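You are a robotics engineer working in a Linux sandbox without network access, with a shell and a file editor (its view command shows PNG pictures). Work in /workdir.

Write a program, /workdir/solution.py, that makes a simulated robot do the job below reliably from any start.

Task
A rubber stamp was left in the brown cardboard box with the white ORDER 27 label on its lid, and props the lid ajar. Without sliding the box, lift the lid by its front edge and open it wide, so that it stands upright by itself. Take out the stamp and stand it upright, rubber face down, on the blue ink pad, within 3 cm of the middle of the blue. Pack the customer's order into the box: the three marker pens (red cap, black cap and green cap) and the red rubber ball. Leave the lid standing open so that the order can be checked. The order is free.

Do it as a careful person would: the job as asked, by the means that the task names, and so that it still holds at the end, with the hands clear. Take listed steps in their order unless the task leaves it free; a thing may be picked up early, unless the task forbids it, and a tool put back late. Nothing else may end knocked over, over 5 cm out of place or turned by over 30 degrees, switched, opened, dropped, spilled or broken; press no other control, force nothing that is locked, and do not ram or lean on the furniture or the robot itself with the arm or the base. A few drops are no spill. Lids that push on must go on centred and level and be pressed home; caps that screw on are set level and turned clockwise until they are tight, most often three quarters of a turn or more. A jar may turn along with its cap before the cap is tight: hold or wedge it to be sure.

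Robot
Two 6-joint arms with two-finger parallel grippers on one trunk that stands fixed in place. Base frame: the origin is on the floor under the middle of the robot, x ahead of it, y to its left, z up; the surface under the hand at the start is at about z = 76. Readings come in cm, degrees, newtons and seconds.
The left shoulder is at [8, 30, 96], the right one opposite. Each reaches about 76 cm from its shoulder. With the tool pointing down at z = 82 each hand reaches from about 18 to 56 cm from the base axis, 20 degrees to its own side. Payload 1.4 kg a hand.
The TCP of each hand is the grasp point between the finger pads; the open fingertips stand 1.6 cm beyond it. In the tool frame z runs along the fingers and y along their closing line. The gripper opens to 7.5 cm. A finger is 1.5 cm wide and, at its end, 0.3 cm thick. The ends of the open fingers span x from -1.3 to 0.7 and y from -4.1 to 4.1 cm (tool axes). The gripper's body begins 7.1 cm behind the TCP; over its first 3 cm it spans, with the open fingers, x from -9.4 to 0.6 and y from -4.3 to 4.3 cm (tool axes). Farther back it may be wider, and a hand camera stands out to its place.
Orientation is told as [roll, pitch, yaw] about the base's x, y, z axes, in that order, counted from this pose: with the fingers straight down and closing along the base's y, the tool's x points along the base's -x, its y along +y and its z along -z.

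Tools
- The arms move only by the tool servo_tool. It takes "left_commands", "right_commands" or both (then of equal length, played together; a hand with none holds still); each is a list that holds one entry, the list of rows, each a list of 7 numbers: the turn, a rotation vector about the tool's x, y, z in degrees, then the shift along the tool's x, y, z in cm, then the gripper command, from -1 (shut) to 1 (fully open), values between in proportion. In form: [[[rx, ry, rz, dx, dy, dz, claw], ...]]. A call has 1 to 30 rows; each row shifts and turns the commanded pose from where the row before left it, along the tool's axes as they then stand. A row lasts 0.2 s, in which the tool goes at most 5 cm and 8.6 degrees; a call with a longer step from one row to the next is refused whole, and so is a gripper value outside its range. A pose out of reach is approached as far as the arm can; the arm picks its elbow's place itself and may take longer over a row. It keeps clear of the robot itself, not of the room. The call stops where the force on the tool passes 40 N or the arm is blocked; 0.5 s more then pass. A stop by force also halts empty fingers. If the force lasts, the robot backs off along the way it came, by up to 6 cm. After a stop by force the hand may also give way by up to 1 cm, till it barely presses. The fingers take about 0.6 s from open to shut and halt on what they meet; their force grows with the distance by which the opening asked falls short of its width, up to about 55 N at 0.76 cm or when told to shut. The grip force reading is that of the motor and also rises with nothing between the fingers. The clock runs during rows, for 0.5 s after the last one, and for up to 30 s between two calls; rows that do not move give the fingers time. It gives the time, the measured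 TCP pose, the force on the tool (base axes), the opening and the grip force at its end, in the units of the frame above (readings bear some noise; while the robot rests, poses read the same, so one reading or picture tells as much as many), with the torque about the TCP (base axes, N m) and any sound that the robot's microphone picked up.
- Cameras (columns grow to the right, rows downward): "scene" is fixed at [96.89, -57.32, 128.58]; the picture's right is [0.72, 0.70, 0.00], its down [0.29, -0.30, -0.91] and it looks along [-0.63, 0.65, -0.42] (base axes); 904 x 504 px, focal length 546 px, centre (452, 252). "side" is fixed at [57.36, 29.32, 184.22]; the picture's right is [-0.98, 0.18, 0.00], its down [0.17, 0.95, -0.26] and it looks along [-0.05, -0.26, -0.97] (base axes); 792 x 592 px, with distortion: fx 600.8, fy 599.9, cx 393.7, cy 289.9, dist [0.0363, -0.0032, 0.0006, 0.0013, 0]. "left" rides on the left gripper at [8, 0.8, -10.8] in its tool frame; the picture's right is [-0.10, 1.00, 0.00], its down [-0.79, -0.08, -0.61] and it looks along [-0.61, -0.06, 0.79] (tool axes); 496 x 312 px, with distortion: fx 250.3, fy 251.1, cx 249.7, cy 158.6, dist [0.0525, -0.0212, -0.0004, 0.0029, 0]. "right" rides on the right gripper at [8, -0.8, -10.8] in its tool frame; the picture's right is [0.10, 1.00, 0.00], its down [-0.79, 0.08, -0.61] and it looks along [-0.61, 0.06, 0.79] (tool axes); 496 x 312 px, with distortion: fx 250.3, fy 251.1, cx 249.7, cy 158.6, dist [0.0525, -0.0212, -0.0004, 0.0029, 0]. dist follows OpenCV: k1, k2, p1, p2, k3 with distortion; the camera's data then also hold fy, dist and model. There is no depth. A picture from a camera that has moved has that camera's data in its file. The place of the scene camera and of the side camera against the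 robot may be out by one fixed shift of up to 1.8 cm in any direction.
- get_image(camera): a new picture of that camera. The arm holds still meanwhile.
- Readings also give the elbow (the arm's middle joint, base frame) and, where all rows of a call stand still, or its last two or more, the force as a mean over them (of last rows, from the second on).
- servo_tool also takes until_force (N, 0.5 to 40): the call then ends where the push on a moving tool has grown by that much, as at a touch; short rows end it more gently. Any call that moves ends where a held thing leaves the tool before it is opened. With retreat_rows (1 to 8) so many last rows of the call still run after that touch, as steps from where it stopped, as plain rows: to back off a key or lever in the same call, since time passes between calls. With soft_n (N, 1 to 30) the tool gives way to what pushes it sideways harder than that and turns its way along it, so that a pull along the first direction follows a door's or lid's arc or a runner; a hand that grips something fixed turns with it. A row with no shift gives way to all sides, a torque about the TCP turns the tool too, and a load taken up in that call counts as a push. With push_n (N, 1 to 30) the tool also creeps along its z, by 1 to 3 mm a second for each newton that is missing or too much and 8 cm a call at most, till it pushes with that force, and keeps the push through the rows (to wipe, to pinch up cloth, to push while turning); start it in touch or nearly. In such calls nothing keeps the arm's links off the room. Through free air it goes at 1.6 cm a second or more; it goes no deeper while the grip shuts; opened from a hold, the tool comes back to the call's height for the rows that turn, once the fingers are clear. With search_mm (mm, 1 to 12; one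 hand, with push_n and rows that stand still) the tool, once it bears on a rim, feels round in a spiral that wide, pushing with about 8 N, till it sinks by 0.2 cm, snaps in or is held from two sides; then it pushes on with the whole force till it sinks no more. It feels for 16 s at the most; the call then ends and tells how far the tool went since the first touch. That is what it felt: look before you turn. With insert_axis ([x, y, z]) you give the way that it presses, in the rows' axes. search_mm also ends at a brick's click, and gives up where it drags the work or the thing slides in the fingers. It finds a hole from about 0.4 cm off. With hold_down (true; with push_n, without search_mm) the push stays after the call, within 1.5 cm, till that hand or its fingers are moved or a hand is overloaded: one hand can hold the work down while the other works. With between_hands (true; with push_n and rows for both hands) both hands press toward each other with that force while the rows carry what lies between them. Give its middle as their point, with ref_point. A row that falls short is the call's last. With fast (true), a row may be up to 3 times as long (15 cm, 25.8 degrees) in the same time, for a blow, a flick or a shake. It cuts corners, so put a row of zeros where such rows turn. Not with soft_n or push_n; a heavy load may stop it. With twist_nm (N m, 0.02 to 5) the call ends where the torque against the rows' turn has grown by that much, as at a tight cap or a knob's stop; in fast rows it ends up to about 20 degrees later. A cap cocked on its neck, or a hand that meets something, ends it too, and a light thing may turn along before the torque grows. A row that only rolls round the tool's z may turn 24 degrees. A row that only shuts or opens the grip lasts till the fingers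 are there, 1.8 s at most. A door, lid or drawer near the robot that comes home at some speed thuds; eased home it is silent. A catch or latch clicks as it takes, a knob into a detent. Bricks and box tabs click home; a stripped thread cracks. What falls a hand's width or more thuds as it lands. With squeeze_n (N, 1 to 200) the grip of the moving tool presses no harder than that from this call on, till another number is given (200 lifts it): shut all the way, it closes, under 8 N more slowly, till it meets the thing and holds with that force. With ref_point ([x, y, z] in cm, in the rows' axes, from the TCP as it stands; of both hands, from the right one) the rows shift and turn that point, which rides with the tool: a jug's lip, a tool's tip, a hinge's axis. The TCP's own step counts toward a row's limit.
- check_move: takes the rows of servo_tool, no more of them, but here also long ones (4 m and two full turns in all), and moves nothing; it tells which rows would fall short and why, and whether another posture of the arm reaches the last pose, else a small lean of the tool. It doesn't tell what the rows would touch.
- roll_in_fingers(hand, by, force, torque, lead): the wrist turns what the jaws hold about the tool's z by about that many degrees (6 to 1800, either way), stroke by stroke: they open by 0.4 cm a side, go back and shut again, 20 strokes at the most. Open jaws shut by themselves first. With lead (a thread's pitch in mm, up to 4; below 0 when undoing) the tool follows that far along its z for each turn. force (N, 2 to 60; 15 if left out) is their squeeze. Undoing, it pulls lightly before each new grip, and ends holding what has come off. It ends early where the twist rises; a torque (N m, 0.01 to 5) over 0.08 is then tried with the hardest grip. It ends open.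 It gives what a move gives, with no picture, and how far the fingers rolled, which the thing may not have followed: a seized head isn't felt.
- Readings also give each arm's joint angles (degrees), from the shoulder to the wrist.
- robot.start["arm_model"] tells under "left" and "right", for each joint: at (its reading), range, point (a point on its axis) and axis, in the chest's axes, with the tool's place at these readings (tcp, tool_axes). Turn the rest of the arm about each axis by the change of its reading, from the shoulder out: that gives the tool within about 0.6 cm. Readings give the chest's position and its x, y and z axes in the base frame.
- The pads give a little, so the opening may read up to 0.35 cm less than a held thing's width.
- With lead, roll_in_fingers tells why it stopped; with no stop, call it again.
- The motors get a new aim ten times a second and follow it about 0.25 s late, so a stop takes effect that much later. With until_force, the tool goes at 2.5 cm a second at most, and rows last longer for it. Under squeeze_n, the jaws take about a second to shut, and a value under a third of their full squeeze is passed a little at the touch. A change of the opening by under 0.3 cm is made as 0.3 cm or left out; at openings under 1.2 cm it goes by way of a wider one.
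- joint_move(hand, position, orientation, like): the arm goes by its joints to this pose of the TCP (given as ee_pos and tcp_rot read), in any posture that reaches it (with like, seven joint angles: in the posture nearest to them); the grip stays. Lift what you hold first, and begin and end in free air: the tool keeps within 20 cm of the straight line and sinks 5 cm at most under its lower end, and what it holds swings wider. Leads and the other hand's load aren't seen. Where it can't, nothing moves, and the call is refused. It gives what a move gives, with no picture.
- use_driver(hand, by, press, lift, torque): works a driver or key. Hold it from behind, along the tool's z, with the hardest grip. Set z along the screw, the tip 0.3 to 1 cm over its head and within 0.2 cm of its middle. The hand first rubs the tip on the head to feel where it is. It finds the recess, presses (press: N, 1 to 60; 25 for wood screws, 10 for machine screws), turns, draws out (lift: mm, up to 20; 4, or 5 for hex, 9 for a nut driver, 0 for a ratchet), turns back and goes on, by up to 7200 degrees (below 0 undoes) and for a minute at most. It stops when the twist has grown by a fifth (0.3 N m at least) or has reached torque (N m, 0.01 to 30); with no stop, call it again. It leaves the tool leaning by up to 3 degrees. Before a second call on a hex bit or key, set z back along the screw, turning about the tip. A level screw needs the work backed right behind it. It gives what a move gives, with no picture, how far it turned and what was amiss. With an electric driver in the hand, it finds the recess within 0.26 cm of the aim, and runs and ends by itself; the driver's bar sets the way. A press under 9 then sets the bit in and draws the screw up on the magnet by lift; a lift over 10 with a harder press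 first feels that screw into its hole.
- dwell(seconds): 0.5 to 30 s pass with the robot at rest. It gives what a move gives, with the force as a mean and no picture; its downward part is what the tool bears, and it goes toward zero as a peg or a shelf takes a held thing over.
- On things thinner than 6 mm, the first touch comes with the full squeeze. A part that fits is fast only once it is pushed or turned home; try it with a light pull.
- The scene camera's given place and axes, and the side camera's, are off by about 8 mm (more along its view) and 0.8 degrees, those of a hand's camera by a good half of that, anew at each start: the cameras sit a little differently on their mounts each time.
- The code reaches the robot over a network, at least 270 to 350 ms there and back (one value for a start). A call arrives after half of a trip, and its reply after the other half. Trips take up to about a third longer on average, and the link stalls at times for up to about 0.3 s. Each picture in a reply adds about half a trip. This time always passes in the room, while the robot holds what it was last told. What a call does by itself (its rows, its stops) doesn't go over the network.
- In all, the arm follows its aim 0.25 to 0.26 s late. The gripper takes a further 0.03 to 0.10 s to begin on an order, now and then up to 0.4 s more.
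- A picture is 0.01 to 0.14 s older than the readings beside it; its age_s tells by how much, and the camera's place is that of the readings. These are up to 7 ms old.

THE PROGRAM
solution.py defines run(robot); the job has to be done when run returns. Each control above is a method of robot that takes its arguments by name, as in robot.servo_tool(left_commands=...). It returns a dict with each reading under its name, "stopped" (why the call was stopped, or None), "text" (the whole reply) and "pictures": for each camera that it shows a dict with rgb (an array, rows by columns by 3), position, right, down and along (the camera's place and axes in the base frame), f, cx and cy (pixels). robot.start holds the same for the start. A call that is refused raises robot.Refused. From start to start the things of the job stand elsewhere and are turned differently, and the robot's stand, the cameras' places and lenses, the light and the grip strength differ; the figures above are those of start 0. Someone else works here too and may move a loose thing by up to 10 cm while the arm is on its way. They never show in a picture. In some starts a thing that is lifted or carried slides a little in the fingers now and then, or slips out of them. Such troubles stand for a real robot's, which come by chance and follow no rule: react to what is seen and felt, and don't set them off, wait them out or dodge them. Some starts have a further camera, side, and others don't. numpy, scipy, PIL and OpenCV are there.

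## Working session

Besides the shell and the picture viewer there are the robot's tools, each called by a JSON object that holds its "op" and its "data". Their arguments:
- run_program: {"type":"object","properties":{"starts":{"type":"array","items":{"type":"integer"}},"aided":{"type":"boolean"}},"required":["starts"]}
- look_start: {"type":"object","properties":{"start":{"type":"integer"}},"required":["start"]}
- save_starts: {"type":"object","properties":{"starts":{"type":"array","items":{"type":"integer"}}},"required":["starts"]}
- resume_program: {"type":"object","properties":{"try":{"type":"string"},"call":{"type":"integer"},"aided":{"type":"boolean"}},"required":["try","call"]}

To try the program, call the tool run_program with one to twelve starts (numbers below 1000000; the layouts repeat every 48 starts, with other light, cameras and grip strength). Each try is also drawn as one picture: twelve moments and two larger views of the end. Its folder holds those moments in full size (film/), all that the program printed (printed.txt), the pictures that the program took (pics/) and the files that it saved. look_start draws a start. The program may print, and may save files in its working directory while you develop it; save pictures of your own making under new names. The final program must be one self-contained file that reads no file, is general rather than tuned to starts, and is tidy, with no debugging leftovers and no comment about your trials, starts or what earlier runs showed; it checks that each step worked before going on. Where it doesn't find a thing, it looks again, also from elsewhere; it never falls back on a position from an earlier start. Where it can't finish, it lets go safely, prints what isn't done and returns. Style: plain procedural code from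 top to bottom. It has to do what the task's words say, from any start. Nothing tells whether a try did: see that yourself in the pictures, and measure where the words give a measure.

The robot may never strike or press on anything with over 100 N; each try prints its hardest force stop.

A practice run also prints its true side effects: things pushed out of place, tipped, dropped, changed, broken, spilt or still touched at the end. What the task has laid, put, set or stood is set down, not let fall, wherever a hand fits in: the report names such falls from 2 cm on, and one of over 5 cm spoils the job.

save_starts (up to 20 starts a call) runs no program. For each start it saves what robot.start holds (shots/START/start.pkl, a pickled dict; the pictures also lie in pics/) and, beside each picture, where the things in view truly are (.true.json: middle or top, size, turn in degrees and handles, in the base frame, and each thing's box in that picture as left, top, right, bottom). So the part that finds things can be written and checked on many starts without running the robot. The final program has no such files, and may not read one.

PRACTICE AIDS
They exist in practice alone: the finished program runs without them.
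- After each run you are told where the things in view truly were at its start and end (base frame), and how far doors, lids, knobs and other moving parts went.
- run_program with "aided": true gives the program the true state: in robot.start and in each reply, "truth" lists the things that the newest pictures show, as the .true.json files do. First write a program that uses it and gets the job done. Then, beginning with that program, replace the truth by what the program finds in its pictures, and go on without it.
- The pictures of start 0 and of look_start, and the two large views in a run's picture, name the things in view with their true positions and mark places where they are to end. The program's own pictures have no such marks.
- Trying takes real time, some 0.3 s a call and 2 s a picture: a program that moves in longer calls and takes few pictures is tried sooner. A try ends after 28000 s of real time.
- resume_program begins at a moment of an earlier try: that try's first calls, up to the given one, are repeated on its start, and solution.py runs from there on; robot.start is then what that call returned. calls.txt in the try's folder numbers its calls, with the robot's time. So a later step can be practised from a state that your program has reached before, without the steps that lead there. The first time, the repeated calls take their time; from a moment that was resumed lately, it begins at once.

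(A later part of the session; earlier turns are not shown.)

{"op": "run_program", "data": {"starts": [300,301,302,303,304,305,306,307,308,357,310,311]}}

```text
start 300: the program ran to its end; ended at 550 s after 207 calls; force stops 0; side effects: none; picture: runs/044_start300/film.png
truly, at the start (base frame, cm): box lid middle [55.3, -10.0, 82.3], turned to 7.7 degrees (shut 0.0, open 98.0); ink pad top [38.3, 39.9, 77.4], turned 133.0 degrees; marker pen middle [37.0, 12.0, 76.9], turned 0.0 degrees; marker pen middle [47.0, 14.0, 76.9], turned -115.0 degrees; marker pen middle [41.0, -30.0, 76.9], turned 0.0 degrees; rubber ball middle [36.4, 22.7, 78.2], turned -23.0 degrees; ink pad middle [35.7, 37.4, 76.8], turned 133.0 degrees; lid right flap middle [57.8, 25.9, 76.1], turned to 0.0 degrees (shut 73.0, open 0.0); lid right flap middle [58.3, 25.4, 76.3], turned to 0.0 degrees (shut 73.0, open 0.0); lid right back tab middle [58.4, 40.2, 76.3], turned to 0.0 degrees (shut 88.0, open 0.0); lid right back tab middle [58.1, 40.7, 76.1], turned to 0.0 degrees (shut 88.0, open 0.0); order box middle [54.9, -10.0, 78.9], turned 0.0 degrees; lid right corner tab middle [57.7, 12.3, 76.1], turned to 0.0 degrees (shut 85.0, open 0.0); lid right corner tab middle [58.3, 11.8, 76.3], turned to 0.0 degrees (shut 85.0, open 0.0); tray right flap middle [59.0, 56.0, 76.3], turned to -0.0 degrees (shut 90.0, open 0.0); tray right flap middle [58.8, 56.5, 76.1], turned to 0.0 degrees (shut 90.0, open 0.0)
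truly, at the end (base frame, cm): box lid middle [72.5, -10.0, 87.6], turned to 95.9 degrees (shut 0.0, open 98.0); rubber stamp middle [38.4, 40.2, 81.3], turned -48.0 degrees; ink pad top [38.3, 39.9, 77.4], turned 133.0 degrees; marker pen middle [54.6, -11.3, 77.1], turned 0.0 degrees; order box tray top [55.0, -10.0, 76.2], turned 0.0 degrees; marker pen middle [54.8, -14.6, 77.1], turned -179.0 degrees; marker pen middle [56.4, -7.7, 77.1], turned 4.0 degrees; rubber ball middle [52.5, -4.1, 78.4], turned -26.0 degrees; ink pad middle [35.7, 37.4, 76.8], turned 133.0 degrees; box lid middle [41.9, -64.4, 93.6], turned to -0.0 degrees (shut 0.0, open 98.0); box lid middle [42.1, -65.3, 100.1], turned to -0.0 degrees (shut 0.0, open 98.0); takeaway box middle [41.3, -63.4, 111.1], turned 176.0 degrees; box lid middle [42.0, -65.3, 87.2], turned to -0.0 degrees (shut 0.0, open 98.0); box lid middle [41.6, -63.4, 112.9], turned to -0.0 degrees (shut 0.0, open 98.0); box lid middle [41.8, -65.8, 106.5], turned to -0.0 degrees (shut 0.0, open 98.0); lid right back tab middle [58.1, 40.7, 76.1], turned to 0.0 degrees (shut 88.0, open 0.0)
truly, parts that move: box lid turns from 0 (shut) to 98 (open) degrees: 7.7 at the start, 7.7 to 97 on the way, 95.9 at the end; lid right flap turns from 73 (shut) to 0 (open) degrees: 0 at the start, 0 to 0 on the way, 0 at the end; lid right flap turns from 73 (shut) to 0 (open) degrees: 0 at the start, 0 to 0 on the way, 0 at the end; lid right back tab turns from 88 (shut) to 0 (open) degrees: 0 at the start, 0 to 0 on the way, 0 at the end; lid right back tab turns from 88 (shut) to 0 (open) degrees: 0 at the start, 0 to 0 on the way, 0 at the end; lid right corner tab turns from 85 (shut) to 0 (open) degrees: 0 at the start, 0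 to 0 on the way, 0 at the end; lid right corner tab turns from 85 (shut) to 0 (open) degrees: 0 at the start, 0 to 0 on the way, 0 at the end; tray right flap turns from 90 (shut) to 0 (open) degrees: -0 at the start, -0 to -0 on the way, -0 at the end
The lid stands open, the stamp is on the pad and the order is packed.

start 301: the program ran to its end; ended at 560 s after 205 calls; force stops 0; side effects: none; picture: runs/044_start301/film.png
truly, at the start (base frame, cm): box lid middle [60.3, -5.0, 82.3], turned to 7.7 degrees (shut 0.0, open 98.0); ink pad top [47.3, 37.6, 77.4], turned -90.0 degrees; marker pen middle [42.0, 17.0, 76.9], turned 0.0 degrees; marker pen middle [52.0, 19.0, 76.9], turned -115.0 degrees; marker pen middle [46.0, -25.0, 76.9], turned 0.0 degrees; rubber ball middle [37.2, 30.5, 78.2], turned 25.0 degrees; ink pad middle [50.9, 37.6, 76.8], turned -90.0 degrees; lid right flap middle [62.8, 30.9, 76.1], turned to 0.0 degrees (shut 73.0, open 0.0); lid right flap middle [63.3, 30.4, 76.3], turned to 0.0 degrees (shut 73.0, open 0.0); lid right corner tab middle [62.7, 17.3, 76.1], turned to 0.0 degrees (shut 85.0, open 0.0); lid right corner tab middle [63.3, 16.8, 76.3], turned to 0.0 degrees (shut 85.0, open 0.0); box lid middle [46.9, -59.4, 93.6], turned to -0.0 degrees (shut 0.0, open 98.0); box lid middle [47.0, -60.3, 87.2], turned to -0.0 degrees (shut 0.0, open 98.0); box lid middle [47.2, -59.6, 80.8], turned to -0.0 degrees (shut 0.0, open 98.0); takeaway box middle [46.8, -59.6, 78.9], turned 176.0 degrees; order box middle [59.9, -5.0, 78.9], turned 0.0 degrees
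truly, at the end (base frame, cm): box lid middle [77.3, -5.0, 87.8], turned to 94.5 degrees (shut 0.0, open 98.0); rubber stamp middle [47.7, 37.6, 81.3], turned -89.0 degrees; ink pad top [47.3, 37.6, 77.4], turned -90.0 degrees; marker pen middle [57.6, -6.4, 77.1], turned 3.0 degrees; order box tray top [60.0, -5.0, 76.2], turned 0.0 degrees; marker pen middle [58.0, -2.4, 77.1], turned -178.0 degrees; marker pen middle [58.3, -10.3, 77.1], turned 0.0 degrees; rubber ball middle [59.4, 1.9, 78.4], turned -106.0 degrees; ink pad middle [50.9, 37.6, 76.8], turned -90.0 degrees; box lid middle [46.9, -59.4, 93.6], turned to -0.0 degrees (shut 0.0, open 98.0); box lid middle [47.1, -60.3, 100.1], turned to -0.0 degrees (shut 0.0, open 98.0); takeaway box middle [46.6, -59.4, 91.8], turned 177.0 degrees; takeaway box middle [46.7, -60.3, 98.2], turned 176.0 degrees; takeaway box middle [46.3, -58.4, 111.1], turned 176.0 degrees; box lid middle [46.8, -60.8, 106.5], turned to -0.0 degrees (shut 0.0, open 98.0); box lid middle [47.0, -60.3, 87.2], turned to -0.0 degrees (shut 0.0, open 98.0)
truly, parts that move: box lid turns from 0 (shut) to 98 (open) degrees: 7.7 at the start, 7.7 to 7.7 on the way, 7.7 at the end; lid right flap turns from 73 (shut) to 0 (open) degrees: 0 at the start, 0 to 0 on the way, 0 at the end; lid right flap turns from 73 (shut) to 0 (open) degrees: 0 at the start, 0 to 0 on the way, 0 at the end; lid right corner tab turns from 85 (shut) to 0 (open) degrees: 0 at the start, 0 to 0 on the way, 0 at the end; lid right corner tab turns from 85 (shut) to 0 (open) degrees: 0 at the start, 0 to 0 on the way, 0 at the end; box lid turns from 0 (shut) to 98 (open) degrees: -0 at the start, -0 to -0 on the way, -0 at the end; box lid turns from 0 (shut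) to 98 (open) degrees: -0 at the start, -0 to -0 on the way, -0 at the end; box lid turns from 0 (shut) to 98 (open) degrees: -0 at the start, -0 to -0 on the way, -0 at the end
The lid stands open, the stamp is on the pad and the order is packed.

start 302: the program ran to its end; ended at 697 s after 249 calls; force stops 0; side effects: none; picture: runs/044_start302/film.png
truly, at the start (base frame, cm): box lid middle [65.3, -15.0, 82.3], turned to 7.7 degrees (shut 0.0, open 98.0); ink pad top [55.4, 25.5, 77.4], turned -13.0 degrees; marker pen middle [47.0, 7.0, 76.9], turned 0.0 degrees; marker pen middle [57.0, 9.0, 76.9], turned -115.0 degrees; marker pen middle [51.0, -35.0, 76.9], turned 0.0 degrees; rubber ball middle [40.7, 29.3, 78.2], turned 97.0 degrees; ink pad middle [56.2, 29.0, 76.8], turned -13.0 degrees; order box middle [64.9, -15.0, 78.9], turned 0.0 degrees; lid right back tab middle [68.1, 35.7, 76.1], turned to 0.0 degrees (shut 88.0, open 0.0); lid right back tab middle [68.4, 35.2, 76.3], turned to 0.0 degrees (shut 88.0, open 0.0); lid right flap middle [67.8, 20.9, 76.1], turned to 0.0 degrees (shut 73.0, open 0.0); lid right flap middle [68.3, 20.4, 76.3], turned to 0.0 degrees (shut 73.0, open 0.0); lid right corner tab middle [67.7, 7.3, 76.1], turned to 0.0 degrees (shut 85.0, open 0.0); tray right flap middle [69.0, 51.0, 76.3], turned to -0.0 degrees (shut 90.0, open 0.0); tray right flap middle [68.8, 51.5, 76.1], turned to 0.0 degrees (shut 90.0, open 0.0); lid right corner tab middle [68.3, 6.8, 76.3], turned to 0.0 degrees (shut 85.0, open 0.0)
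truly, at the end (base frame, cm): box lid middle [82.8, -14.9, 87.6], turned to 96.6 degrees (shut 0.0, open 98.0); rubber stamp middle [55.7, 25.8, 81.3], turned -13.0 degrees; ink pad top [55.4, 25.5, 77.4], turned -13.0 degrees; marker pen middle [62.2, -19.9, 77.1], turned 3.0 degrees; order box tray top [65.1, -14.9, 76.2], turned 0.0 degrees; marker pen middle [63.1, -12.6, 77.1], turned 179.0 degrees; marker pen middle [62.6, -16.3, 77.1], turned 1.0 degrees; rubber ball middle [64.5, -8.3, 78.4], turned 93.0 degrees; ink pad middle [56.2, 29.0, 76.8], turned -13.0 degrees; order box middle [65.1, -14.9, 78.9], turned 0.0 degrees; box lid middle [51.9, -69.4, 93.6], turned to -0.0 degrees (shut 0.0, open 98.0); box lid middle [52.1, -70.3, 100.1], turned to -0.0 degrees (shut 0.0, open 98.0); takeaway box middle [51.6, -69.4, 91.8], turned 177.0 degrees
truly, parts that move: box lid turns from 0 (shut) to 98 (open) degrees: 7.7 at the start, 7.7 to 97.2 on the way, 96.6 at the end; lid right back tab turns from 88 (shut) to 0 (open) degrees: 0 at the start, 0 to 0 on the way, 0 at the end; lid right back tab turns from 88 (shut) to 0 (open) degrees: 0 at the start, 0 to 0 on the way, 0 at the end; lid right flap turns from 73 (shut) to 0 (open) degrees: 0 at the start, 0 to 0 on the way, 0 at the end; lid right flap turns from 73 (shut) to 0 (open) degrees: 0 at the start, 0 to 0 on the way, 0 at the end; lid right corner tab turns from 85 (shut) to 0 (open) degrees: 0 at the start, 0 to 0 on the way, 0 at the end; tray right flap turns from 90 (shut) to 0 (open) degrees: -0 at the start, -0 to -0 on the way, -0 at the end; tray right flap turns from 90 (shut) to 0 (open) degrees: 0 at the start, 0 to 0 on the way, 0 at the end
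The lid stands open, the stamp is on the pad and the order is packed.

start 303: the program ran to its end; ended at 606 s after 226 calls; force stops 0; side effects: none; picture: runs/044_start303/film.png
truly, at the start (base frame, cm): box lid middle [60.3, -10.0, 82.3], turned to 7.7 degrees (shut 0.0, open 98.0); ink pad top [38.0, 34.5, 77.4], turned -68.0 degrees; marker pen middle [42.0, 12.0, 76.9], turned 0.0 degrees; marker pen middle [52.0, 14.0, 76.9], turned -115.0 degrees; marker pen middle [46.0, -30.0, 76.9], turned 0.0 degrees; rubber ball middle [42.0, 23.2, 78.2], turned 73.0 degrees; ink pad middle [41.4, 35.9, 76.8], turned -68.0 degrees; lid right flap middle [62.8, 25.9, 76.1], turned to 0.0 degrees (shut 73.0, open 0.0); lid right flap middle [63.3, 25.4, 76.3], turned to 0.0 degrees (shut 73.0, open 0.0); lid right back tab middle [63.1, 40.7, 76.1], turned to 0.0 degrees (shut 88.0, open 0.0); lid right back tab middle [63.4, 40.2, 76.3], turned to 0.0 degrees (shut 88.0, open 0.0); order box middle [59.9, -10.0, 78.9], turned 0.0 degrees; lid right corner tab middle [62.7, 12.3, 76.1], turned to 0.0 degrees (shut 85.0, open 0.0); lid right corner tab middle [63.3, 11.8, 76.3], turned to 0.0 degrees (shut 85.0, open 0.0); box lid middle [46.9, -64.4, 93.6], turned to -0.0 degrees (shut 0.0, open 98.0); box lid middle [47.0, -65.3, 87.2], turned to -0.0 degrees (shut 0.0, open 98.0)
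truly, at the end (base frame, cm): box lid middle [76.8, -10.0, 88.0], turned to 92.2 degrees (shut 0.0, open 98.0); rubber stamp middle [38.1, 34.3, 81.3], turned -71.0 degrees; ink pad top [38.0, 34.5, 77.4], turned -68.0 degrees; marker pen middle [57.4, -11.3, 77.1], turned -1.0 degrees; marker pen middle [57.6, -14.5, 77.1], turned -179.0 degrees; marker pen middle [56.7, -8.0, 77.1], turned -2.0 degrees; rubber ball middle [57.1, -4.1, 78.4], turned 93.0 degrees; ink pad middle [41.4, 35.9, 76.8], turned -68.0 degrees; box lid middle [46.9, -64.4, 93.6], turned to -0.0 degrees (shut 0.0, open 98.0); box lid middle [47.1, -65.3, 100.1], turned to -0.0 degrees (shut 0.0, open 98.0); box lid middle [47.0, -65.3, 87.2], turned to -0.0 degrees (shut 0.0, open 98.0); box lid middle [46.6, -63.4, 112.9], turned to -0.0 degrees (shut 0.0, open 98.0); order box middle [60.0, -10.0, 78.9], turned 0.0 degrees; box lid middle [47.2, -64.6, 80.8], turned to -0.0 degrees (shut 0.0, open 98.0); takeaway box middle [46.7, -65.3, 85.3], turned 178.0 degrees; takeaway box middle [46.4, -62.7, 117.5], turned 177.0 degrees
truly, parts that move: box lid turns from 0 (shut) to 98 (open) degrees: 7.7 at the start, 7.7 to 7.7 on the way, 7.7 at the end; lid right flap turns from 73 (shut) to 0 (open) degrees: 0 at the start, 0 to 0 on the way, 0 at the end; lid right flap turns from 73 (shut) to 0 (open) degrees: 0 at the start, 0 to 0 on the way, 0 at the end; lid right back tab turns from 88 (shut) to 0 (open) degrees: 0 at the start, 0 to 0 on the way, 0 at the end; lid right back tab turns from 88 (shut) to 0 (open) degrees: 0 at the start, 0 to 0 on the way, 0 at the end; lid right corner tab turns from 85 (shut) to 0 (open) degrees: 0 at the start, 0 to 0 on the way, 0 at the end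; lid right corner tab turns from 85 (shut) to 0 (open) degrees: 0 at the start, 0 to 0 on the way, 0 at the end; box lid turns from 0 (shut) to 98 (open) degrees: -0 at the start, -0 to -0 on the way, -0 at the end
The lid stands open, the stamp is on the pad and the order is packed.

start 304: the program ran to its end; ended at 606 s after 223 calls; force stops 0; side effects: none; picture: runs/044_start304/film.png
truly, at the start (base frame, cm): box lid middle [60.3, -5.0, 82.3], turned to 7.7 degrees (shut 0.0, open 98.0); ink pad top [44.1, 36.8, 77.4], turned 24.0 degrees; marker pen middle [42.0, 17.0, 76.9], turned 0.0 degrees; marker pen middle [52.0, 19.0, 76.9], turned -115.0 degrees; marker pen middle [46.0, -25.0, 76.9], turned 0.0 degrees; rubber ball middle [42.4, 24.2, 78.2], turned -125.0 degrees; ink pad middle [42.6, 40.1, 76.8], turned 24.0 degrees; lid right flap middle [62.8, 30.9, 76.1], turned to 0.0 degrees (shut 73.0, open 0.0); lid right flap middle [63.3, 30.4, 76.3], turned to 0.0 degrees (shut 73.0, open 0.0); lid right corner tab middle [62.7, 17.3, 76.1], turned to 0.0 degrees (shut 85.0, open 0.0); lid right corner tab middle [63.3, 16.8, 76.3], turned to 0.0 degrees (shut 85.0, open 0.0); lid right back tab middle [63.4, 45.2, 76.3], turned to 0.0 degrees (shut 88.0, open 0.0); box lid middle [46.9, -59.4, 93.6], turned to -0.0 degrees (shut 0.0, open 98.0); box lid middle [47.0, -60.3, 87.2], turned to -0.0 degrees (shut 0.0, open 98.0); box lid middle [47.2, -59.6, 80.8], turned to -0.0 degrees (shut 0.0, open 98.0); order box middle [59.9, -5.0, 78.9], turned 0.0 degrees
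truly, at the end (base frame, cm): box lid middle [77.3, -5.0, 87.7], turned to 94.7 degrees (shut 0.0, open 98.0); rubber stamp middle [44.6, 37.2, 81.3], turned 21.0 degrees; ink pad top [44.1, 36.8, 77.4], turned 24.0 degrees; marker pen middle [57.2, -6.2, 77.1], turned 1.0 degrees; order box tray top [60.0, -5.0, 76.2], turned 0.0 degrees; marker pen middle [57.9, -2.5, 77.1], turned 172.0 degrees; marker pen middle [58.2, -10.1, 77.1], turned -1.0 degrees; rubber ball middle [62.5, 0.4, 78.4], turned -123.0 degrees; ink pad middle [42.6, 40.1, 76.8], turned 24.0 degrees; box lid middle [46.9, -59.4, 93.6], turned to -0.0 degrees (shut 0.0, open 98.0); box lid middle [47.1, -60.3, 100.1], turned to -0.0 degrees (shut 0.0, open 98.0); box lid middle [46.8, -60.8, 106.5], turned to -0.0 degrees (shut 0.0, open 98.0); box lid middle [47.0, -60.3, 87.2], turned to -0.0 degrees (shut 0.0, open 98.0); box lid middle [46.6, -58.4, 112.9], turned to -0.0 degrees (shut 0.0, open 98.0); box lid middle [47.2, -59.6, 80.8], turned to -0.0 degrees (shut 0.0, open 98.0); takeaway box middle [46.4, -57.7, 117.5], turned 177.0 degrees
truly, parts that move: box lid turns from 0 (shut) to 98 (open) degrees: 7.7 at the start, 7.7 to 95.1 on the way, 94.7 at the end; lid right flap turns from 73 (shut) to 0 (open) degrees: 0 at the start, 0 to 0 on the way, 0 at the end; lid right flap turns from 73 (shut) to 0 (open) degrees: 0 at the start, 0 to 0 on the way, 0 at the end; lid right corner tab turns from 85 (shut) to 0 (open) degrees: 0 at the start, 0 to 0 on the way, 0 at the end; lid right corner tab turns from 85 (shut) to 0 (open) degrees: 0 at the start, 0 to 0 on the way, 0 at the end; lid right back tab turns from 88 (shut) to 0 (open) degrees: 0 at the start, 0 to 0 on the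 way, 0 at the end; box lid turns from 0 (shut) to 98 (open) degrees: -0 at the start, -0 to -0 on the way, -0 at the end; box lid turns from 0 (shut) to 98 (open) degrees: -0 at the start, -0 to -0 on the way, -0 at the end
The lid stands open, the stamp is on the pad and the order is packed.

start 305: the program ran to its end; ended at 598 s after 220 calls; force stops 0; side effects: none; picture: runs/044_start305/film.png
truly, at the start (base frame, cm): box lid middle [60.3, -10.0, 82.3], turned to 7.7 degrees (shut 0.0, open 98.0); ink pad top [47.7, 45.5, 77.4], turned -161.0 degrees; marker pen middle [42.0, 12.0, 76.9], turned 0.0 degrees; marker pen middle [52.0, 14.0, 76.9], turned -115.0 degrees; marker pen middle [46.0, -30.0, 76.9], turned 0.0 degrees; rubber ball middle [43.4, 20.8, 78.2], turned 179.0 degrees; ink pad middle [48.9, 42.1, 76.8], turned -161.0 degrees; lid right flap middle [62.8, 25.9, 76.1], turned to 0.0 degrees (shut 73.0, open 0.0); lid right flap middle [63.3, 25.4, 76.3], turned to 0.0 degrees (shut 73.0, open 0.0); lid right back tab middle [63.4, 40.2, 76.3], turned to 0.0 degrees (shut 88.0, open 0.0); lid right back tab middle [63.1, 40.7, 76.1], turned to 0.0 degrees (shut 88.0, open 0.0); order box middle [59.9, -10.0, 78.9], turned 0.0 degrees; lid right corner tab middle [63.3, 11.8, 76.3], turned to 0.0 degrees (shut 85.0, open 0.0); box lid middle [46.9, -64.4, 93.6], turned to -0.0 degrees (shut 0.0, open 98.0); box lid middle [47.0, -65.3, 87.2], turned to -0.0 degrees (shut 0.0, open 98.0); box lid middle [47.2, -64.6, 80.8], turned to -0.0 degrees (shut 0.0, open 98.0)
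truly, at the end (base frame, cm): box lid middle [77.9, -10.0, 87.5], turned to 97.5 degrees (shut 0.0, open 98.0); rubber stamp middle [47.8, 46.0, 81.3], turned 18.0 degrees; ink pad top [47.7, 45.5, 77.4], turned -161.0 degrees; marker pen middle [57.2, -11.2, 77.1], turned 0.0 degrees; order box tray top [60.0, -10.0, 76.2], turned 0.0 degrees; marker pen middle [57.3, -14.8, 77.1], turned -177.0 degrees; marker pen middle [57.6, -7.6, 77.1], turned 0.0 degrees; rubber ball middle [58.2, -3.8, 78.4], turned -170.0 degrees; ink pad middle [48.9, 42.1, 76.8], turned -161.0 degrees; box lid middle [46.9, -64.4, 93.6], turned to -0.0 degrees (shut 0.0, open 98.0); box lid middle [47.1, -65.3, 100.1], turned to -0.0 degrees (shut 0.0, open 98.0); takeaway box middle [46.7, -65.3, 98.2], turned 176.0 degrees; takeaway box middle [46.3, -63.4, 111.1], turned 176.0 degrees; box lid middle [47.0, -65.3, 87.2], turned to -0.0 degrees (shut 0.0, open 98.0); box lid middle [46.6, -63.4, 112.9], turned to -0.0 degrees (shut 0.0, open 98.0); box lid middle [46.8, -65.8, 106.5], turned to -0.0 degrees (shut 0.0, open 98.0)
truly, parts that move: box lid turns from 0 (shut) to 98 (open) degrees: 7.7 at the start, 7.7 to 7.7 on the way, 7.7 at the end; lid right flap turns from 73 (shut) to 0 (open) degrees: 0 at the start, 0 to 0 on the way, 0 at the end; lid right flap turns from 73 (shut) to 0 (open) degrees: 0 at the start, 0 to 0 on the way, 0 at the end; lid right back tab turns from 88 (shut) to 0 (open) degrees: 0 at the start, 0 to 0 on the way, 0 at the end; lid right back tab turns from 88 (shut) to 0 (open) degrees: 0 at the start, 0 to 0 on the way, 0 at the end; lid right corner tab turns from 85 (shut) to 0 (open) degrees: 0 at the start, 0 to 0 on the way, 0 at the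 end; box lid turns from 0 (shut) to 98 (open) degrees: -0 at the start, -0 to -0 on the way, -0 at the end; box lid turns from 0 (shut) to 98 (open) degrees: -0 at the start, -0 to -0 on the way, -0 at the end
The lid stands open, the stamp is on the pad and the order is packed.

start 306: the program ran to its end; ended at 627 s after 232 calls; force stops 0; side effects: none; picture: runs/044_start306/film.png
truly, at the start (base frame, cm): box lid middle [65.3, -10.0, 82.3], turned to 7.7 degrees (shut 0.0, open 98.0); ink pad top [55.6, 38.9, 77.4], turned 124.0 degrees; marker pen middle [47.0, 12.0, 76.9], turned 0.0 degrees; marker pen middle [57.0, 14.0, 76.9], turned -115.0 degrees; marker pen middle [51.0, -30.0, 76.9], turned 0.0 degrees; rubber ball middle [44.0, 18.0, 78.2], turned 47.0 degrees; ink pad middle [52.6, 36.9, 76.8], turned 124.0 degrees; lid right flap middle [67.8, 25.9, 76.1], turned to 0.0 degrees (shut 73.0, open 0.0); lid right flap middle [68.3, 25.4, 76.3], turned to 0.0 degrees (shut 73.0, open 0.0); lid right back tab middle [68.1, 40.7, 76.1], turned to 0.0 degrees (shut 88.0, open 0.0); lid right back tab middle [68.4, 40.2, 76.3], turned to 0.0 degrees (shut 88.0, open 0.0); order box middle [64.9, -10.0, 78.9], turned 0.0 degrees; lid right corner tab middle [68.3, 11.8, 76.3], turned to 0.0 degrees (shut 85.0, open 0.0); box lid middle [51.9, -64.4, 93.6], turned to -0.0 degrees (shut 0.0, open 98.0); box lid middle [52.0, -65.3, 87.2], turned to -0.0 degrees (shut 0.0, open 98.0); box lid middle [52.2, -64.6, 80.8], turned to -0.0 degrees (shut 0.0, open 98.0)
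truly, at the end (base frame, cm): box lid middle [82.8, -9.9, 87.6], turned to 96.4 degrees (shut 0.0, open 98.0); rubber stamp middle [55.5, 39.1, 81.3], turned -67.0 degrees; ink pad top [55.6, 38.9, 77.4], turned 124.0 degrees; marker pen middle [63.7, -11.5, 77.1], turned 1.0 degrees; order box tray top [65.1, -10.0, 76.2], turned 0.0 degrees; marker pen middle [62.9, -7.6, 77.1], turned -177.0 degrees; marker pen middle [63.2, -15.2, 77.1], turned 1.0 degrees; rubber ball middle [64.5, -3.3, 78.4], turned 79.0 degrees; ink pad middle [52.6, 36.9, 76.8], turned 124.0 degrees; box lid middle [51.9, -64.4, 93.6], turned to -0.0 degrees (shut 0.0, open 98.0); box lid middle [52.1, -65.3, 100.1], turned to -0.0 degrees (shut 0.0, open 98.0); takeaway box middle [51.7, -65.3, 98.2], turned 176.0 degrees; box lid middle [51.6, -63.4, 112.9], turned to -0.0 degrees (shut 0.0, open 98.0); box lid middle [52.0, -65.3, 87.2], turned to -0.0 degrees (shut 0.0, open 98.0); box lid middle [52.2, -64.6, 80.8], turned to -0.0 degrees (shut 0.0, open 98.0); box lid middle [51.8, -62.7, 119.4], turned to -0.0 degrees (shut 0.0, open 98.0)
truly, parts that move: box lid turns from 0 (shut) to 98 (open) degrees: 7.7 at the start, 7.7 to 7.7 on the way, 7.7 at the end; lid right flap turns from 73 (shut) to 0 (open) degrees: 0 at the start, 0 to 0 on the way, 0 at the end; lid right flap turns from 73 (shut) to 0 (open) degrees: 0 at the start, 0 to 0 on the way, 0 at the end; lid right back tab turns from 88 (shut) to 0 (open) degrees: 0 at the start, 0 to 0 on the way, 0 at the end; lid right back tab turns from 88 (shut) to 0 (open) degrees: 0 at the start, 0 to 0 on the way, 0 at the end; lid right corner tab turns from 85 (shut) to 0 (open) degrees: 0 at the start, 0 to 0 on the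 way, 0 at the end; box lid turns from 0 (shut) to 98 (open) degrees: -0 at the start, -0 to -0 on the way, -0 at the end; box lid turns from 0 (shut) to 98 (open) degrees: -0 at the start, -0 to -0 on the way, -0 at the end
The lid stands open, the stamp is on the pad and the order is packed.

start 307: the program ran to its end; ended at 578 s after 225 calls; force stops 0; side effects: none; picture: runs/044_start307/film.png
truly, at the start (base frame, cm): box lid middle [55.3, -10.0, 82.3], turned to 7.7 degrees (shut 0.0, open 98.0); marker pen middle [37.0, 12.0, 76.9], turned 0.0 degrees; marker pen middle [47.0, 14.0, 76.9], turned -115.0 degrees; marker pen middle [41.0, -30.0, 76.9], turned 0.0 degrees; rubber ball middle [29.9, 19.2, 78.2], turned -26.0 degrees; ink pad middle [47.9, 40.7, 76.9], turned 34.0 degrees; lid right flap middle [57.8, 25.9, 76.1], turned to -0.0 degrees (shut 73.0, open 0.0); lid right flap middle [58.3, 25.4, 76.3], turned to -0.0 degrees (shut 73.0, open 0.0); lid right back tab middle [58.4, 40.2, 76.3], turned to 0.0 degrees (shut 88.0, open 0.0); lid right back tab middle [58.1, 40.7, 76.1], turned to 0.0 degrees (shut 88.0, open 0.0); order box middle [54.9, -10.0, 78.9], turned 0.0 degrees; lid right corner tab middle [57.7, 12.3, 76.1], turned to 0.0 degrees (shut 85.0, open 0.0); lid right corner tab middle [58.3, 11.8, 76.3], turned to 0.0 degrees (shut 85.0, open 0.0); tray right flap middle [59.0, 56.0, 76.3], turned to 0.0 degrees (shut 90.0, open 0.0); tray right flap middle [58.8, 56.5, 76.1], turned to 0.0 degrees (shut 90.0, open 0.0); box lid middle [41.9, -64.4, 93.6], turned to -0.0 degrees (shut 0.0, open 98.0)
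truly, at the end (base frame, cm): box lid middle [72.2, -10.0, 87.8], turned to 94.3 degrees (shut 0.0, open 98.0); rubber stamp middle [50.4, 37.8, 81.4], turned 32.0 degrees; ink pad top [49.9, 37.7, 77.5], turned 34.0 degrees; marker pen middle [55.0, -14.6, 77.1], turned -1.0 degrees; order box tray top [55.0, -10.0, 76.2], turned 0.0 degrees; marker pen middle [52.3, -10.6, 77.1], turned 180.0 degrees; marker pen middle [52.6, -8.0, 77.1], turned -4.0 degrees; rubber ball middle [53.7, -4.1, 78.4], turned -5.0 degrees; ink pad middle [47.9, 40.7, 76.9], turned 34.0 degrees; box lid middle [41.9, -64.4, 93.6], turned to -0.0 degrees (shut 0.0, open 98.0); box lid middle [42.1, -65.3, 100.1], turned to -0.0 degrees (shut 0.0, open 98.0); box lid middle [42.0, -65.3, 87.2], turned to -0.0 degrees (shut 0.0, open 98.0); box lid middle [41.6, -63.4, 112.9], turned to -0.0 degrees (shut 0.0, open 98.0); box lid middle [41.8, -65.8, 106.5], turned to -0.0 degrees (shut 0.0, open 98.0); order box middle [54.9, -10.0, 78.9], turned 0.0 degrees; lid right back tab middle [58.1, 40.7, 76.1], turned to 0.0 degrees (shut 88.0, open 0.0)
truly, parts that move: box lid turns from 0 (shut) to 98 (open) degrees: 7.7 at the start, 7.7 to 94.5 on the way, 94.3 at the end; lid right flap turns from 73 (shut) to 0 (open) degrees: -0 at the start, -0 to -0 on the way, -0 at the end; lid right flap turns from 73 (shut) to 0 (open) degrees: -0 at the start, -0 to -0 on the way, -0 at the end; lid right back tab turns from 88 (shut) to 0 (open) degrees: 0 at the start, 0 to 0 on the way, 0 at the end; lid right back tab turns from 88 (shut) to 0 (open) degrees: 0 at the start, 0 to 0 on the way, 0 at the end; lid right corner tab turns from 85 (shut) to 0 (open) degrees: 0 at the start,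 0 to 0 on the way, 0 at the end; lid right corner tab turns from 85 (shut) to 0 (open) degrees: 0 at the start, 0 to 0 on the way, 0 at the end; tray right flap turns from 90 (shut) to 0 (open) degrees: 0 at the start, 0 to 0 on the way, -0 at the end
The lid stands open, the stamp is on the pad and the order is packed.

start 308: the program ran to its end; ended at 605 s after 223 calls; force stops 0; side effects: none; picture: runs/044_start308/film.png
truly, at the start (base frame, cm): box lid middle [65.3, -5.0, 82.3], turned to 7.7 degrees (shut 0.0, open 98.0); ink pad top [55.3, 36.8, 77.4], turned 85.0 degrees; marker pen middle [47.0, 17.0, 76.9], turned 0.0 degrees; marker pen middle [57.0, 19.0, 76.9], turned -115.0 degrees; marker pen middle [51.0, -25.0, 76.9], turned 0.0 degrees; rubber ball middle [42.1, 25.9, 78.2], turned -61.0 degrees; ink pad middle [51.7, 37.1, 76.8], turned 85.0 degrees; lid right flap middle [67.8, 30.9, 76.1], turned to 0.0 degrees (shut 73.0, open 0.0); lid right flap middle [68.3, 30.4, 76.3], turned to 0.0 degrees (shut 73.0, open 0.0); box lid middle [51.9, -59.4, 93.6], turned to -0.0 degrees (shut 0.0, open 98.0); box lid middle [52.0, -60.3, 87.2], turned to -0.0 degrees (shut 0.0, open 98.0); lid right corner tab middle [67.7, 17.3, 76.1], turned to 0.0 degrees (shut 85.0, open 0.0); box lid middle [52.2, -59.6, 80.8], turned to -0.0 degrees (shut 0.0, open 98.0); lid right corner tab middle [68.3, 16.8, 76.3], turned to 0.0 degrees (shut 85.0, open 0.0); takeaway box middle [51.7, -60.3, 98.2], turned 176.0 degrees; lid right back tab middle [68.4, 45.2, 76.3], turned to 0.0 degrees (shut 88.0, open 0.0)
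truly, at the end (base frame, cm): box lid middle [82.8, -4.9, 87.5], turned to 96.8 degrees (shut 0.0, open 98.0); rubber stamp middle [55.5, 36.8, 81.3], turned -97.0 degrees; ink pad top [55.3, 36.8, 77.4], turned 85.0 degrees; marker pen middle [65.3, -6.7, 77.1], turned 1.0 degrees; order box tray top [65.0, -5.1, 76.2], turned 1.0 degrees; marker pen middle [61.4, -2.7, 77.1], turned -177.0 degrees; marker pen middle [63.2, -9.9, 77.1], turned -1.0 degrees; rubber ball middle [62.5, 1.4, 78.4], turned -59.0 degrees; ink pad middle [51.7, 37.1, 76.8], turned 85.0 degrees; box lid middle [51.9, -59.4, 93.6], turned to -0.0 degrees (shut 0.0, open 98.0); box lid middle [52.1, -60.3, 100.1], turned to -0.0 degrees (shut 0.0, open 98.0); takeaway box middle [51.6, -59.4, 91.8], turned 177.0 degrees; takeaway box middle [51.7, -60.3, 98.2], turned 176.0 degrees; takeaway box middle [51.3, -58.4, 111.1], turned 176.0 degrees; box lid middle [52.0, -60.3, 87.2], turned to -0.0 degrees (shut 0.0, open 98.0); box lid middle [51.8, -60.8, 106.5], turned to -0.0 degrees (shut 0.0, open 98.0)
truly, parts that move: box lid turns from 0 (shut) to 98 (open) degrees: 7.7 at the start, 7.7 to 7.7 on the way, 7.7 at the end; lid right flap turns from 73 (shut) to 0 (open) degrees: 0 at the start, 0 to 0 on the way, 0 at the end; lid right flap turns from 73 (shut) to 0 (open) degrees: 0 at the start, 0 to 0 on the way, 0 at the end; box lid turns from 0 (shut) to 98 (open) degrees: -0 at the start, -0 to -0 on the way, -0 at the end; box lid turns from 0 (shut) to 98 (open) degrees: -0 at the start, -0 to -0 on the way, -0 at the end; lid right corner tab turns from 85 (shut) to 0 (open) degrees: 0 at the start, 0 to 0 on the way, 0 at the end; box lid turns from 0 (shut) to 98 (open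) degrees: -0 at the start, -0 to -0 on the way, -0 at the end; lid right corner tab turns from 85 (shut) to 0 (open) degrees: 0 at the start, 0 to 0 on the way, 0 at the end
The lid stands open, the stamp is on the pad and the order is packed.

start 357: the program ran to its end; ended at 677 s after 234 calls; force stops 0; side effects: none; picture: runs/044_start357/film.png
truly, at the start (base frame, cm): box lid middle [65.3, -10.0, 82.3], turned to 7.7 degrees (shut 0.0, open 98.0); ink pad top [57.5, 41.0, 77.4], turned 140.0 degrees; marker pen middle [47.0, 12.0, 76.9], turned 0.0 degrees; marker pen middle [57.0, 14.0, 76.9], turned -115.0 degrees; marker pen middle [51.0, -30.0, 76.9], turned 0.0 degrees; rubber ball middle [40.4, 29.8, 78.2], turned 79.0 degrees; ink pad middle [55.2, 38.2, 76.8], turned 140.0 degrees; lid right flap middle [67.8, 25.9, 76.1], turned to 0.0 degrees (shut 73.0, open 0.0); lid right flap middle [68.3, 25.4, 76.3], turned to 0.0 degrees (shut 73.0, open 0.0); lid right back tab middle [68.1, 40.7, 76.1], turned to 0.0 degrees (shut 88.0, open 0.0); lid right back tab middle [68.4, 40.2, 76.3], turned to 0.0 degrees (shut 88.0, open 0.0); order box middle [64.9, -10.0, 78.9], turned 0.0 degrees; lid right corner tab middle [67.7, 12.3, 76.1], turned to 0.0 degrees (shut 85.0, open 0.0); lid right corner tab middle [68.3, 11.8, 76.3], turned to 0.0 degrees (shut 85.0, open 0.0); box lid middle [51.9, -64.4, 93.6], turned to -0.0 degrees (shut 0.0, open 98.0); box lid middle [52.0, -65.3, 87.2], turned to -0.0 degrees (shut 0.0, open 98.0)
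truly, at the end (base frame, cm): box lid middle [82.3, -9.8, 87.8], turned to 93.7 degrees (shut 0.0, open 98.0); rubber stamp middle [57.4, 41.0, 81.3], turned -49.0 degrees; ink pad top [57.5, 41.0, 77.4], turned 140.0 degrees; marker pen middle [64.6, -11.2, 77.1], turned 1.0 degrees; order box tray top [65.2, -10.0, 76.2], turned 0.0 degrees; marker pen middle [64.3, -14.7, 77.1], turned -177.0 degrees; marker pen middle [62.8, -7.8, 77.1], turned 2.0 degrees; rubber ball middle [63.1, -4.2, 78.4], turned 57.0 degrees; ink pad middle [55.2, 38.2, 76.8], turned 140.0 degrees; box lid middle [51.9, -64.4, 93.6], turned to -0.0 degrees (shut 0.0, open 98.0); box lid middle [52.1, -65.3, 100.1], turned to -0.0 degrees (shut 0.0, open 98.0); takeaway box middle [51.6, -64.4, 91.8], turned 177.0 degrees; takeaway box middle [51.7, -65.3, 98.2], turned 176.0 degrees; takeaway box middle [51.3, -63.4, 111.1], turned 176.0 degrees; box lid middle [52.0, -65.3, 87.2], turned to -0.0 degrees (shut 0.0, open 98.0); box lid middle [51.6, -63.4, 112.9], turned to -0.0 degrees (shut 0.0, open 98.0)
truly, parts that move: box lid turns from 0 (shut) to 98 (open) degrees: 7.7 at the start, 7.7 to 7.7 on the way, 7.7 at the end; lid right flap turns from 73 (shut) to 0 (open) degrees: 0 at the start, 0 to 0 on the way, 0 at the end; lid right flap turns from 73 (shut) to 0 (open) degrees: 0 at the start, 0 to 0 on the way, 0 at the end; lid right back tab turns from 88 (shut) to 0 (open) degrees: 0 at the start, 0 to 0 on the way, 0 at the end; lid right back tab turns from 88 (shut) to 0 (open) degrees: 0 at the start, 0 to 0 on the way, 0 at the end; lid right corner tab turns from 85 (shut) to 0 (open) degrees: 0 at the start, 0 to 0 on the way, 0 at the end; lid right corner tab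 turns from 85 (shut) to 0 (open) degrees: 0 at the start, 0 to 0 on the way, 0 at the end; box lid turns from 0 (shut) to 98 (open) degrees: -0 at the start, -0 to -0 on the way, -0 at the end
The lid stands open, the stamp is on the pad and the order is packed.

start 310: the program ran to its end; ended at 561 s after 212 calls; force stops 0; side effects: none; picture: runs/044_start310/film.png
truly, at the start (base frame, cm): box lid middle [55.3, -10.0, 82.3], turned to 7.7 degrees (shut 0.0, open 98.0); ink pad top [44.4, 32.4, 77.4], turned 54.0 degrees; marker pen middle [37.0, 12.0, 76.9], turned 0.0 degrees; marker pen middle [47.0, 14.0, 76.9], turned -115.0 degrees; marker pen middle [41.0, -30.0, 76.9], turned 0.0 degrees; rubber ball middle [30.6, 20.1, 78.2], turned 115.0 degrees; ink pad middle [41.5, 34.5, 76.8], turned 54.0 degrees; lid right flap middle [57.8, 25.9, 76.1], turned to 0.0 degrees (shut 73.0, open 0.0); lid right flap middle [58.3, 25.4, 76.3], turned to 0.0 degrees (shut 73.0, open 0.0); lid right back tab middle [58.4, 40.2, 76.3], turned to 0.0 degrees (shut 88.0, open 0.0); order box middle [54.9, -10.0, 78.9], turned 0.0 degrees; lid right corner tab middle [57.7, 12.3, 76.1], turned to 0.0 degrees (shut 85.0, open 0.0); lid right corner tab middle [58.3, 11.8, 76.3], turned to 0.0 degrees (shut 85.0, open 0.0); tray right flap middle [59.0, 56.0, 76.3], turned to -0.0 degrees (shut 90.0, open 0.0); tray right flap middle [58.8, 56.5, 76.1], turned to 0.0 degrees (shut 90.0, open 0.0); box lid middle [41.9, -64.4, 93.6], turned to -0.0 degrees (shut 0.0, open 98.0)
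truly, at the end (base frame, cm): box lid middle [72.8, -10.0, 87.5], turned to 97.1 degrees (shut 0.0, open 98.0); rubber stamp middle [44.1, 32.2, 81.3], turned -115.0 degrees; ink pad top [44.4, 32.4, 77.4], turned 54.0 degrees; marker pen middle [53.4, -11.6, 77.1], turned -1.0 degrees; order box tray top [55.1, -10.0, 76.2], turned 0.0 degrees; marker pen middle [52.7, -14.8, 77.1], turned -176.0 degrees; marker pen middle [59.1, -8.4, 77.1], turned 7.0 degrees; rubber ball middle [52.1, -4.6, 78.4], turned 136.0 degrees; ink pad middle [41.5, 34.5, 76.8], turned 54.0 degrees; box lid middle [41.9, -64.4, 93.6], turned to -0.0 degrees (shut 0.0, open 98.0); box lid middle [42.1, -65.3, 100.1], turned to -0.0 degrees (shut 0.0, open 98.0); takeaway box middle [41.7, -65.3, 98.2], turned 176.0 degrees; takeaway box middle [41.3, -63.4, 111.1], turned 176.0 degrees; takeaway box middle [41.5, -65.8, 104.6], turned 177.0 degrees; box lid middle [41.6, -63.4, 112.9], turned to -0.0 degrees (shut 0.0, open 98.0); box lid middle [42.0, -65.3, 87.2], turned to -0.0 degrees (shut 0.0, open 98.0)
truly, parts that move: box lid turns from 0 (shut) to 98 (open) degrees: 7.7 at the start, 7.7 to 7.7 on the way, 7.7 at the end; lid right flap turns from 73 (shut) to 0 (open) degrees: 0 at the start, 0 to 0 on the way, 0 at the end; lid right flap turns from 73 (shut) to 0 (open) degrees: 0 at the start, 0 to 0 on the way, 0 at the end; lid right back tab turns from 88 (shut) to 0 (open) degrees: 0 at the start, 0 to 0 on the way, 0 at the end; lid right corner tab turns from 85 (shut) to 0 (open) degrees: 0 at the start, 0 to 0 on the way, 0 at the end; lid right corner tab turns from 85 (shut) to 0 (open) degrees: 0 at the start, 0 to 0 on the way, 0 at the end; tray right flap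 turns from 90 (shut) to 0 (open) degrees: -0 at the start, -0 to -0 on the way, -0 at the end; tray right flap turns from 90 (shut) to 0 (open) degrees: 0 at the start, 0 to 0 on the way, 0 at the end
The lid stands open, the stamp is on the pad and the order is packed.

start 311: the program ran to its end; ended at 581 s after 220 calls; force stops 0; side effects: none; picture: runs/044_start311/film.png
truly, at the start (base frame, cm): box lid middle [65.3, -10.0, 82.3], turned to 7.7 degrees (shut 0.0, open 98.0); ink pad top [51.3, 38.1, 77.4], turned 124.0 degrees; marker pen middle [47.0, 12.0, 76.9], turned 0.0 degrees; marker pen middle [57.0, 14.0, 76.9], turned -115.0 degrees; marker pen middle [51.0, -30.0, 76.9], turned 0.0 degrees; rubber ball middle [45.4, 22.1, 78.2], turned 39.0 degrees; ink pad middle [48.3, 36.1, 76.8], turned 124.0 degrees; lid right flap middle [67.8, 25.9, 76.1], turned to 0.0 degrees (shut 73.0, open 0.0); lid right flap middle [68.3, 25.4, 76.3], turned to 0.0 degrees (shut 73.0, open 0.0); order box middle [64.9, -10.0, 78.9], turned 0.0 degrees; lid right back tab middle [68.1, 40.7, 76.1], turned to 0.0 degrees (shut 88.0, open 0.0); lid right back tab middle [68.4, 40.2, 76.3], turned to 0.0 degrees (shut 88.0, open 0.0); lid right corner tab middle [67.7, 12.3, 76.1], turned to 0.0 degrees (shut 85.0, open 0.0); lid right corner tab middle [68.3, 11.8, 76.3], turned to 0.0 degrees (shut 85.0, open 0.0); box lid middle [51.9, -64.4, 93.6], turned to -0.0 degrees (shut 0.0, open 98.0); box lid middle [52.0, -65.3, 87.2], turned to -0.0 degrees (shut 0.0, open 98.0)
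truly, at the end (base frame, cm): box lid middle [81.7, -9.9, 88.1], turned to 91.0 degrees (shut 0.0, open 98.0); rubber stamp middle [51.2, 37.9, 81.3], turned -67.0 degrees; ink pad top [51.3, 38.1, 77.4], turned 124.0 degrees; marker pen middle [61.3, -14.8, 77.1], turned 1.0 degrees; order box tray top [65.2, -10.1, 76.2], turned 1.0 degrees; marker pen middle [65.7, -7.6, 77.1], turned -176.0 degrees; marker pen middle [62.1, -11.3, 77.1], turned 3.0 degrees; rubber ball middle [58.8, -4.0, 78.4], turned 32.0 degrees; ink pad middle [48.3, 36.1, 76.8], turned 124.0 degrees; box lid middle [51.9, -64.4, 93.6], turned to -0.0 degrees (shut 0.0, open 98.0); box lid middle [52.1, -65.3, 100.1], turned to -0.0 degrees (shut 0.0, open 98.0); takeaway box middle [51.6, -64.4, 91.8], turned 177.0 degrees; takeaway box middle [51.7, -65.3, 98.2], turned 176.0 degrees; takeaway box middle [51.3, -63.4, 111.1], turned 176.0 degrees; box lid middle [52.0, -65.3, 87.2], turned to -0.0 degrees (shut 0.0, open 98.0); box lid middle [51.6, -63.4, 112.9], turned to -0.0 degrees (shut 0.0, open 98.0)
truly, parts that move: box lid turns from 0 (shut) to 98 (open) degrees: 7.7 at the start, 7.7 to 7.7 on the way, 7.7 at the end; lid right flap turns from 73 (shut) to 0 (open) degrees: 0 at the start, 0 to 0 on the way, 0 at the end; lid right flap turns from 73 (shut) to 0 (open) degrees: 0 at the start, 0 to 0 on the way, 0 at the end; lid right back tab turns from 88 (shut) to 0 (open) degrees: 0 at the start, 0 to 0 on the way, 0 at the end; lid right back tab turns from 88 (shut) to 0 (open) degrees: 0 at the start, 0 to 0 on the way, 0 at the end; lid right corner tab turns from 85 (shut) to 0 (open) degrees: 0 at the start, 0 to 0 on the way, 0 at the end; lid right corner tab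 turns from 85 (shut) to 0 (open) degrees: 0 at the start, 0 to 0 on the way, 0 at the end; box lid turns from 0 (shut) to 98 (open) degrees: -0 at the start, -0 to -0 on the way, -0 at the end
The lid stands open, the stamp is on the pad and the order is packed.
```

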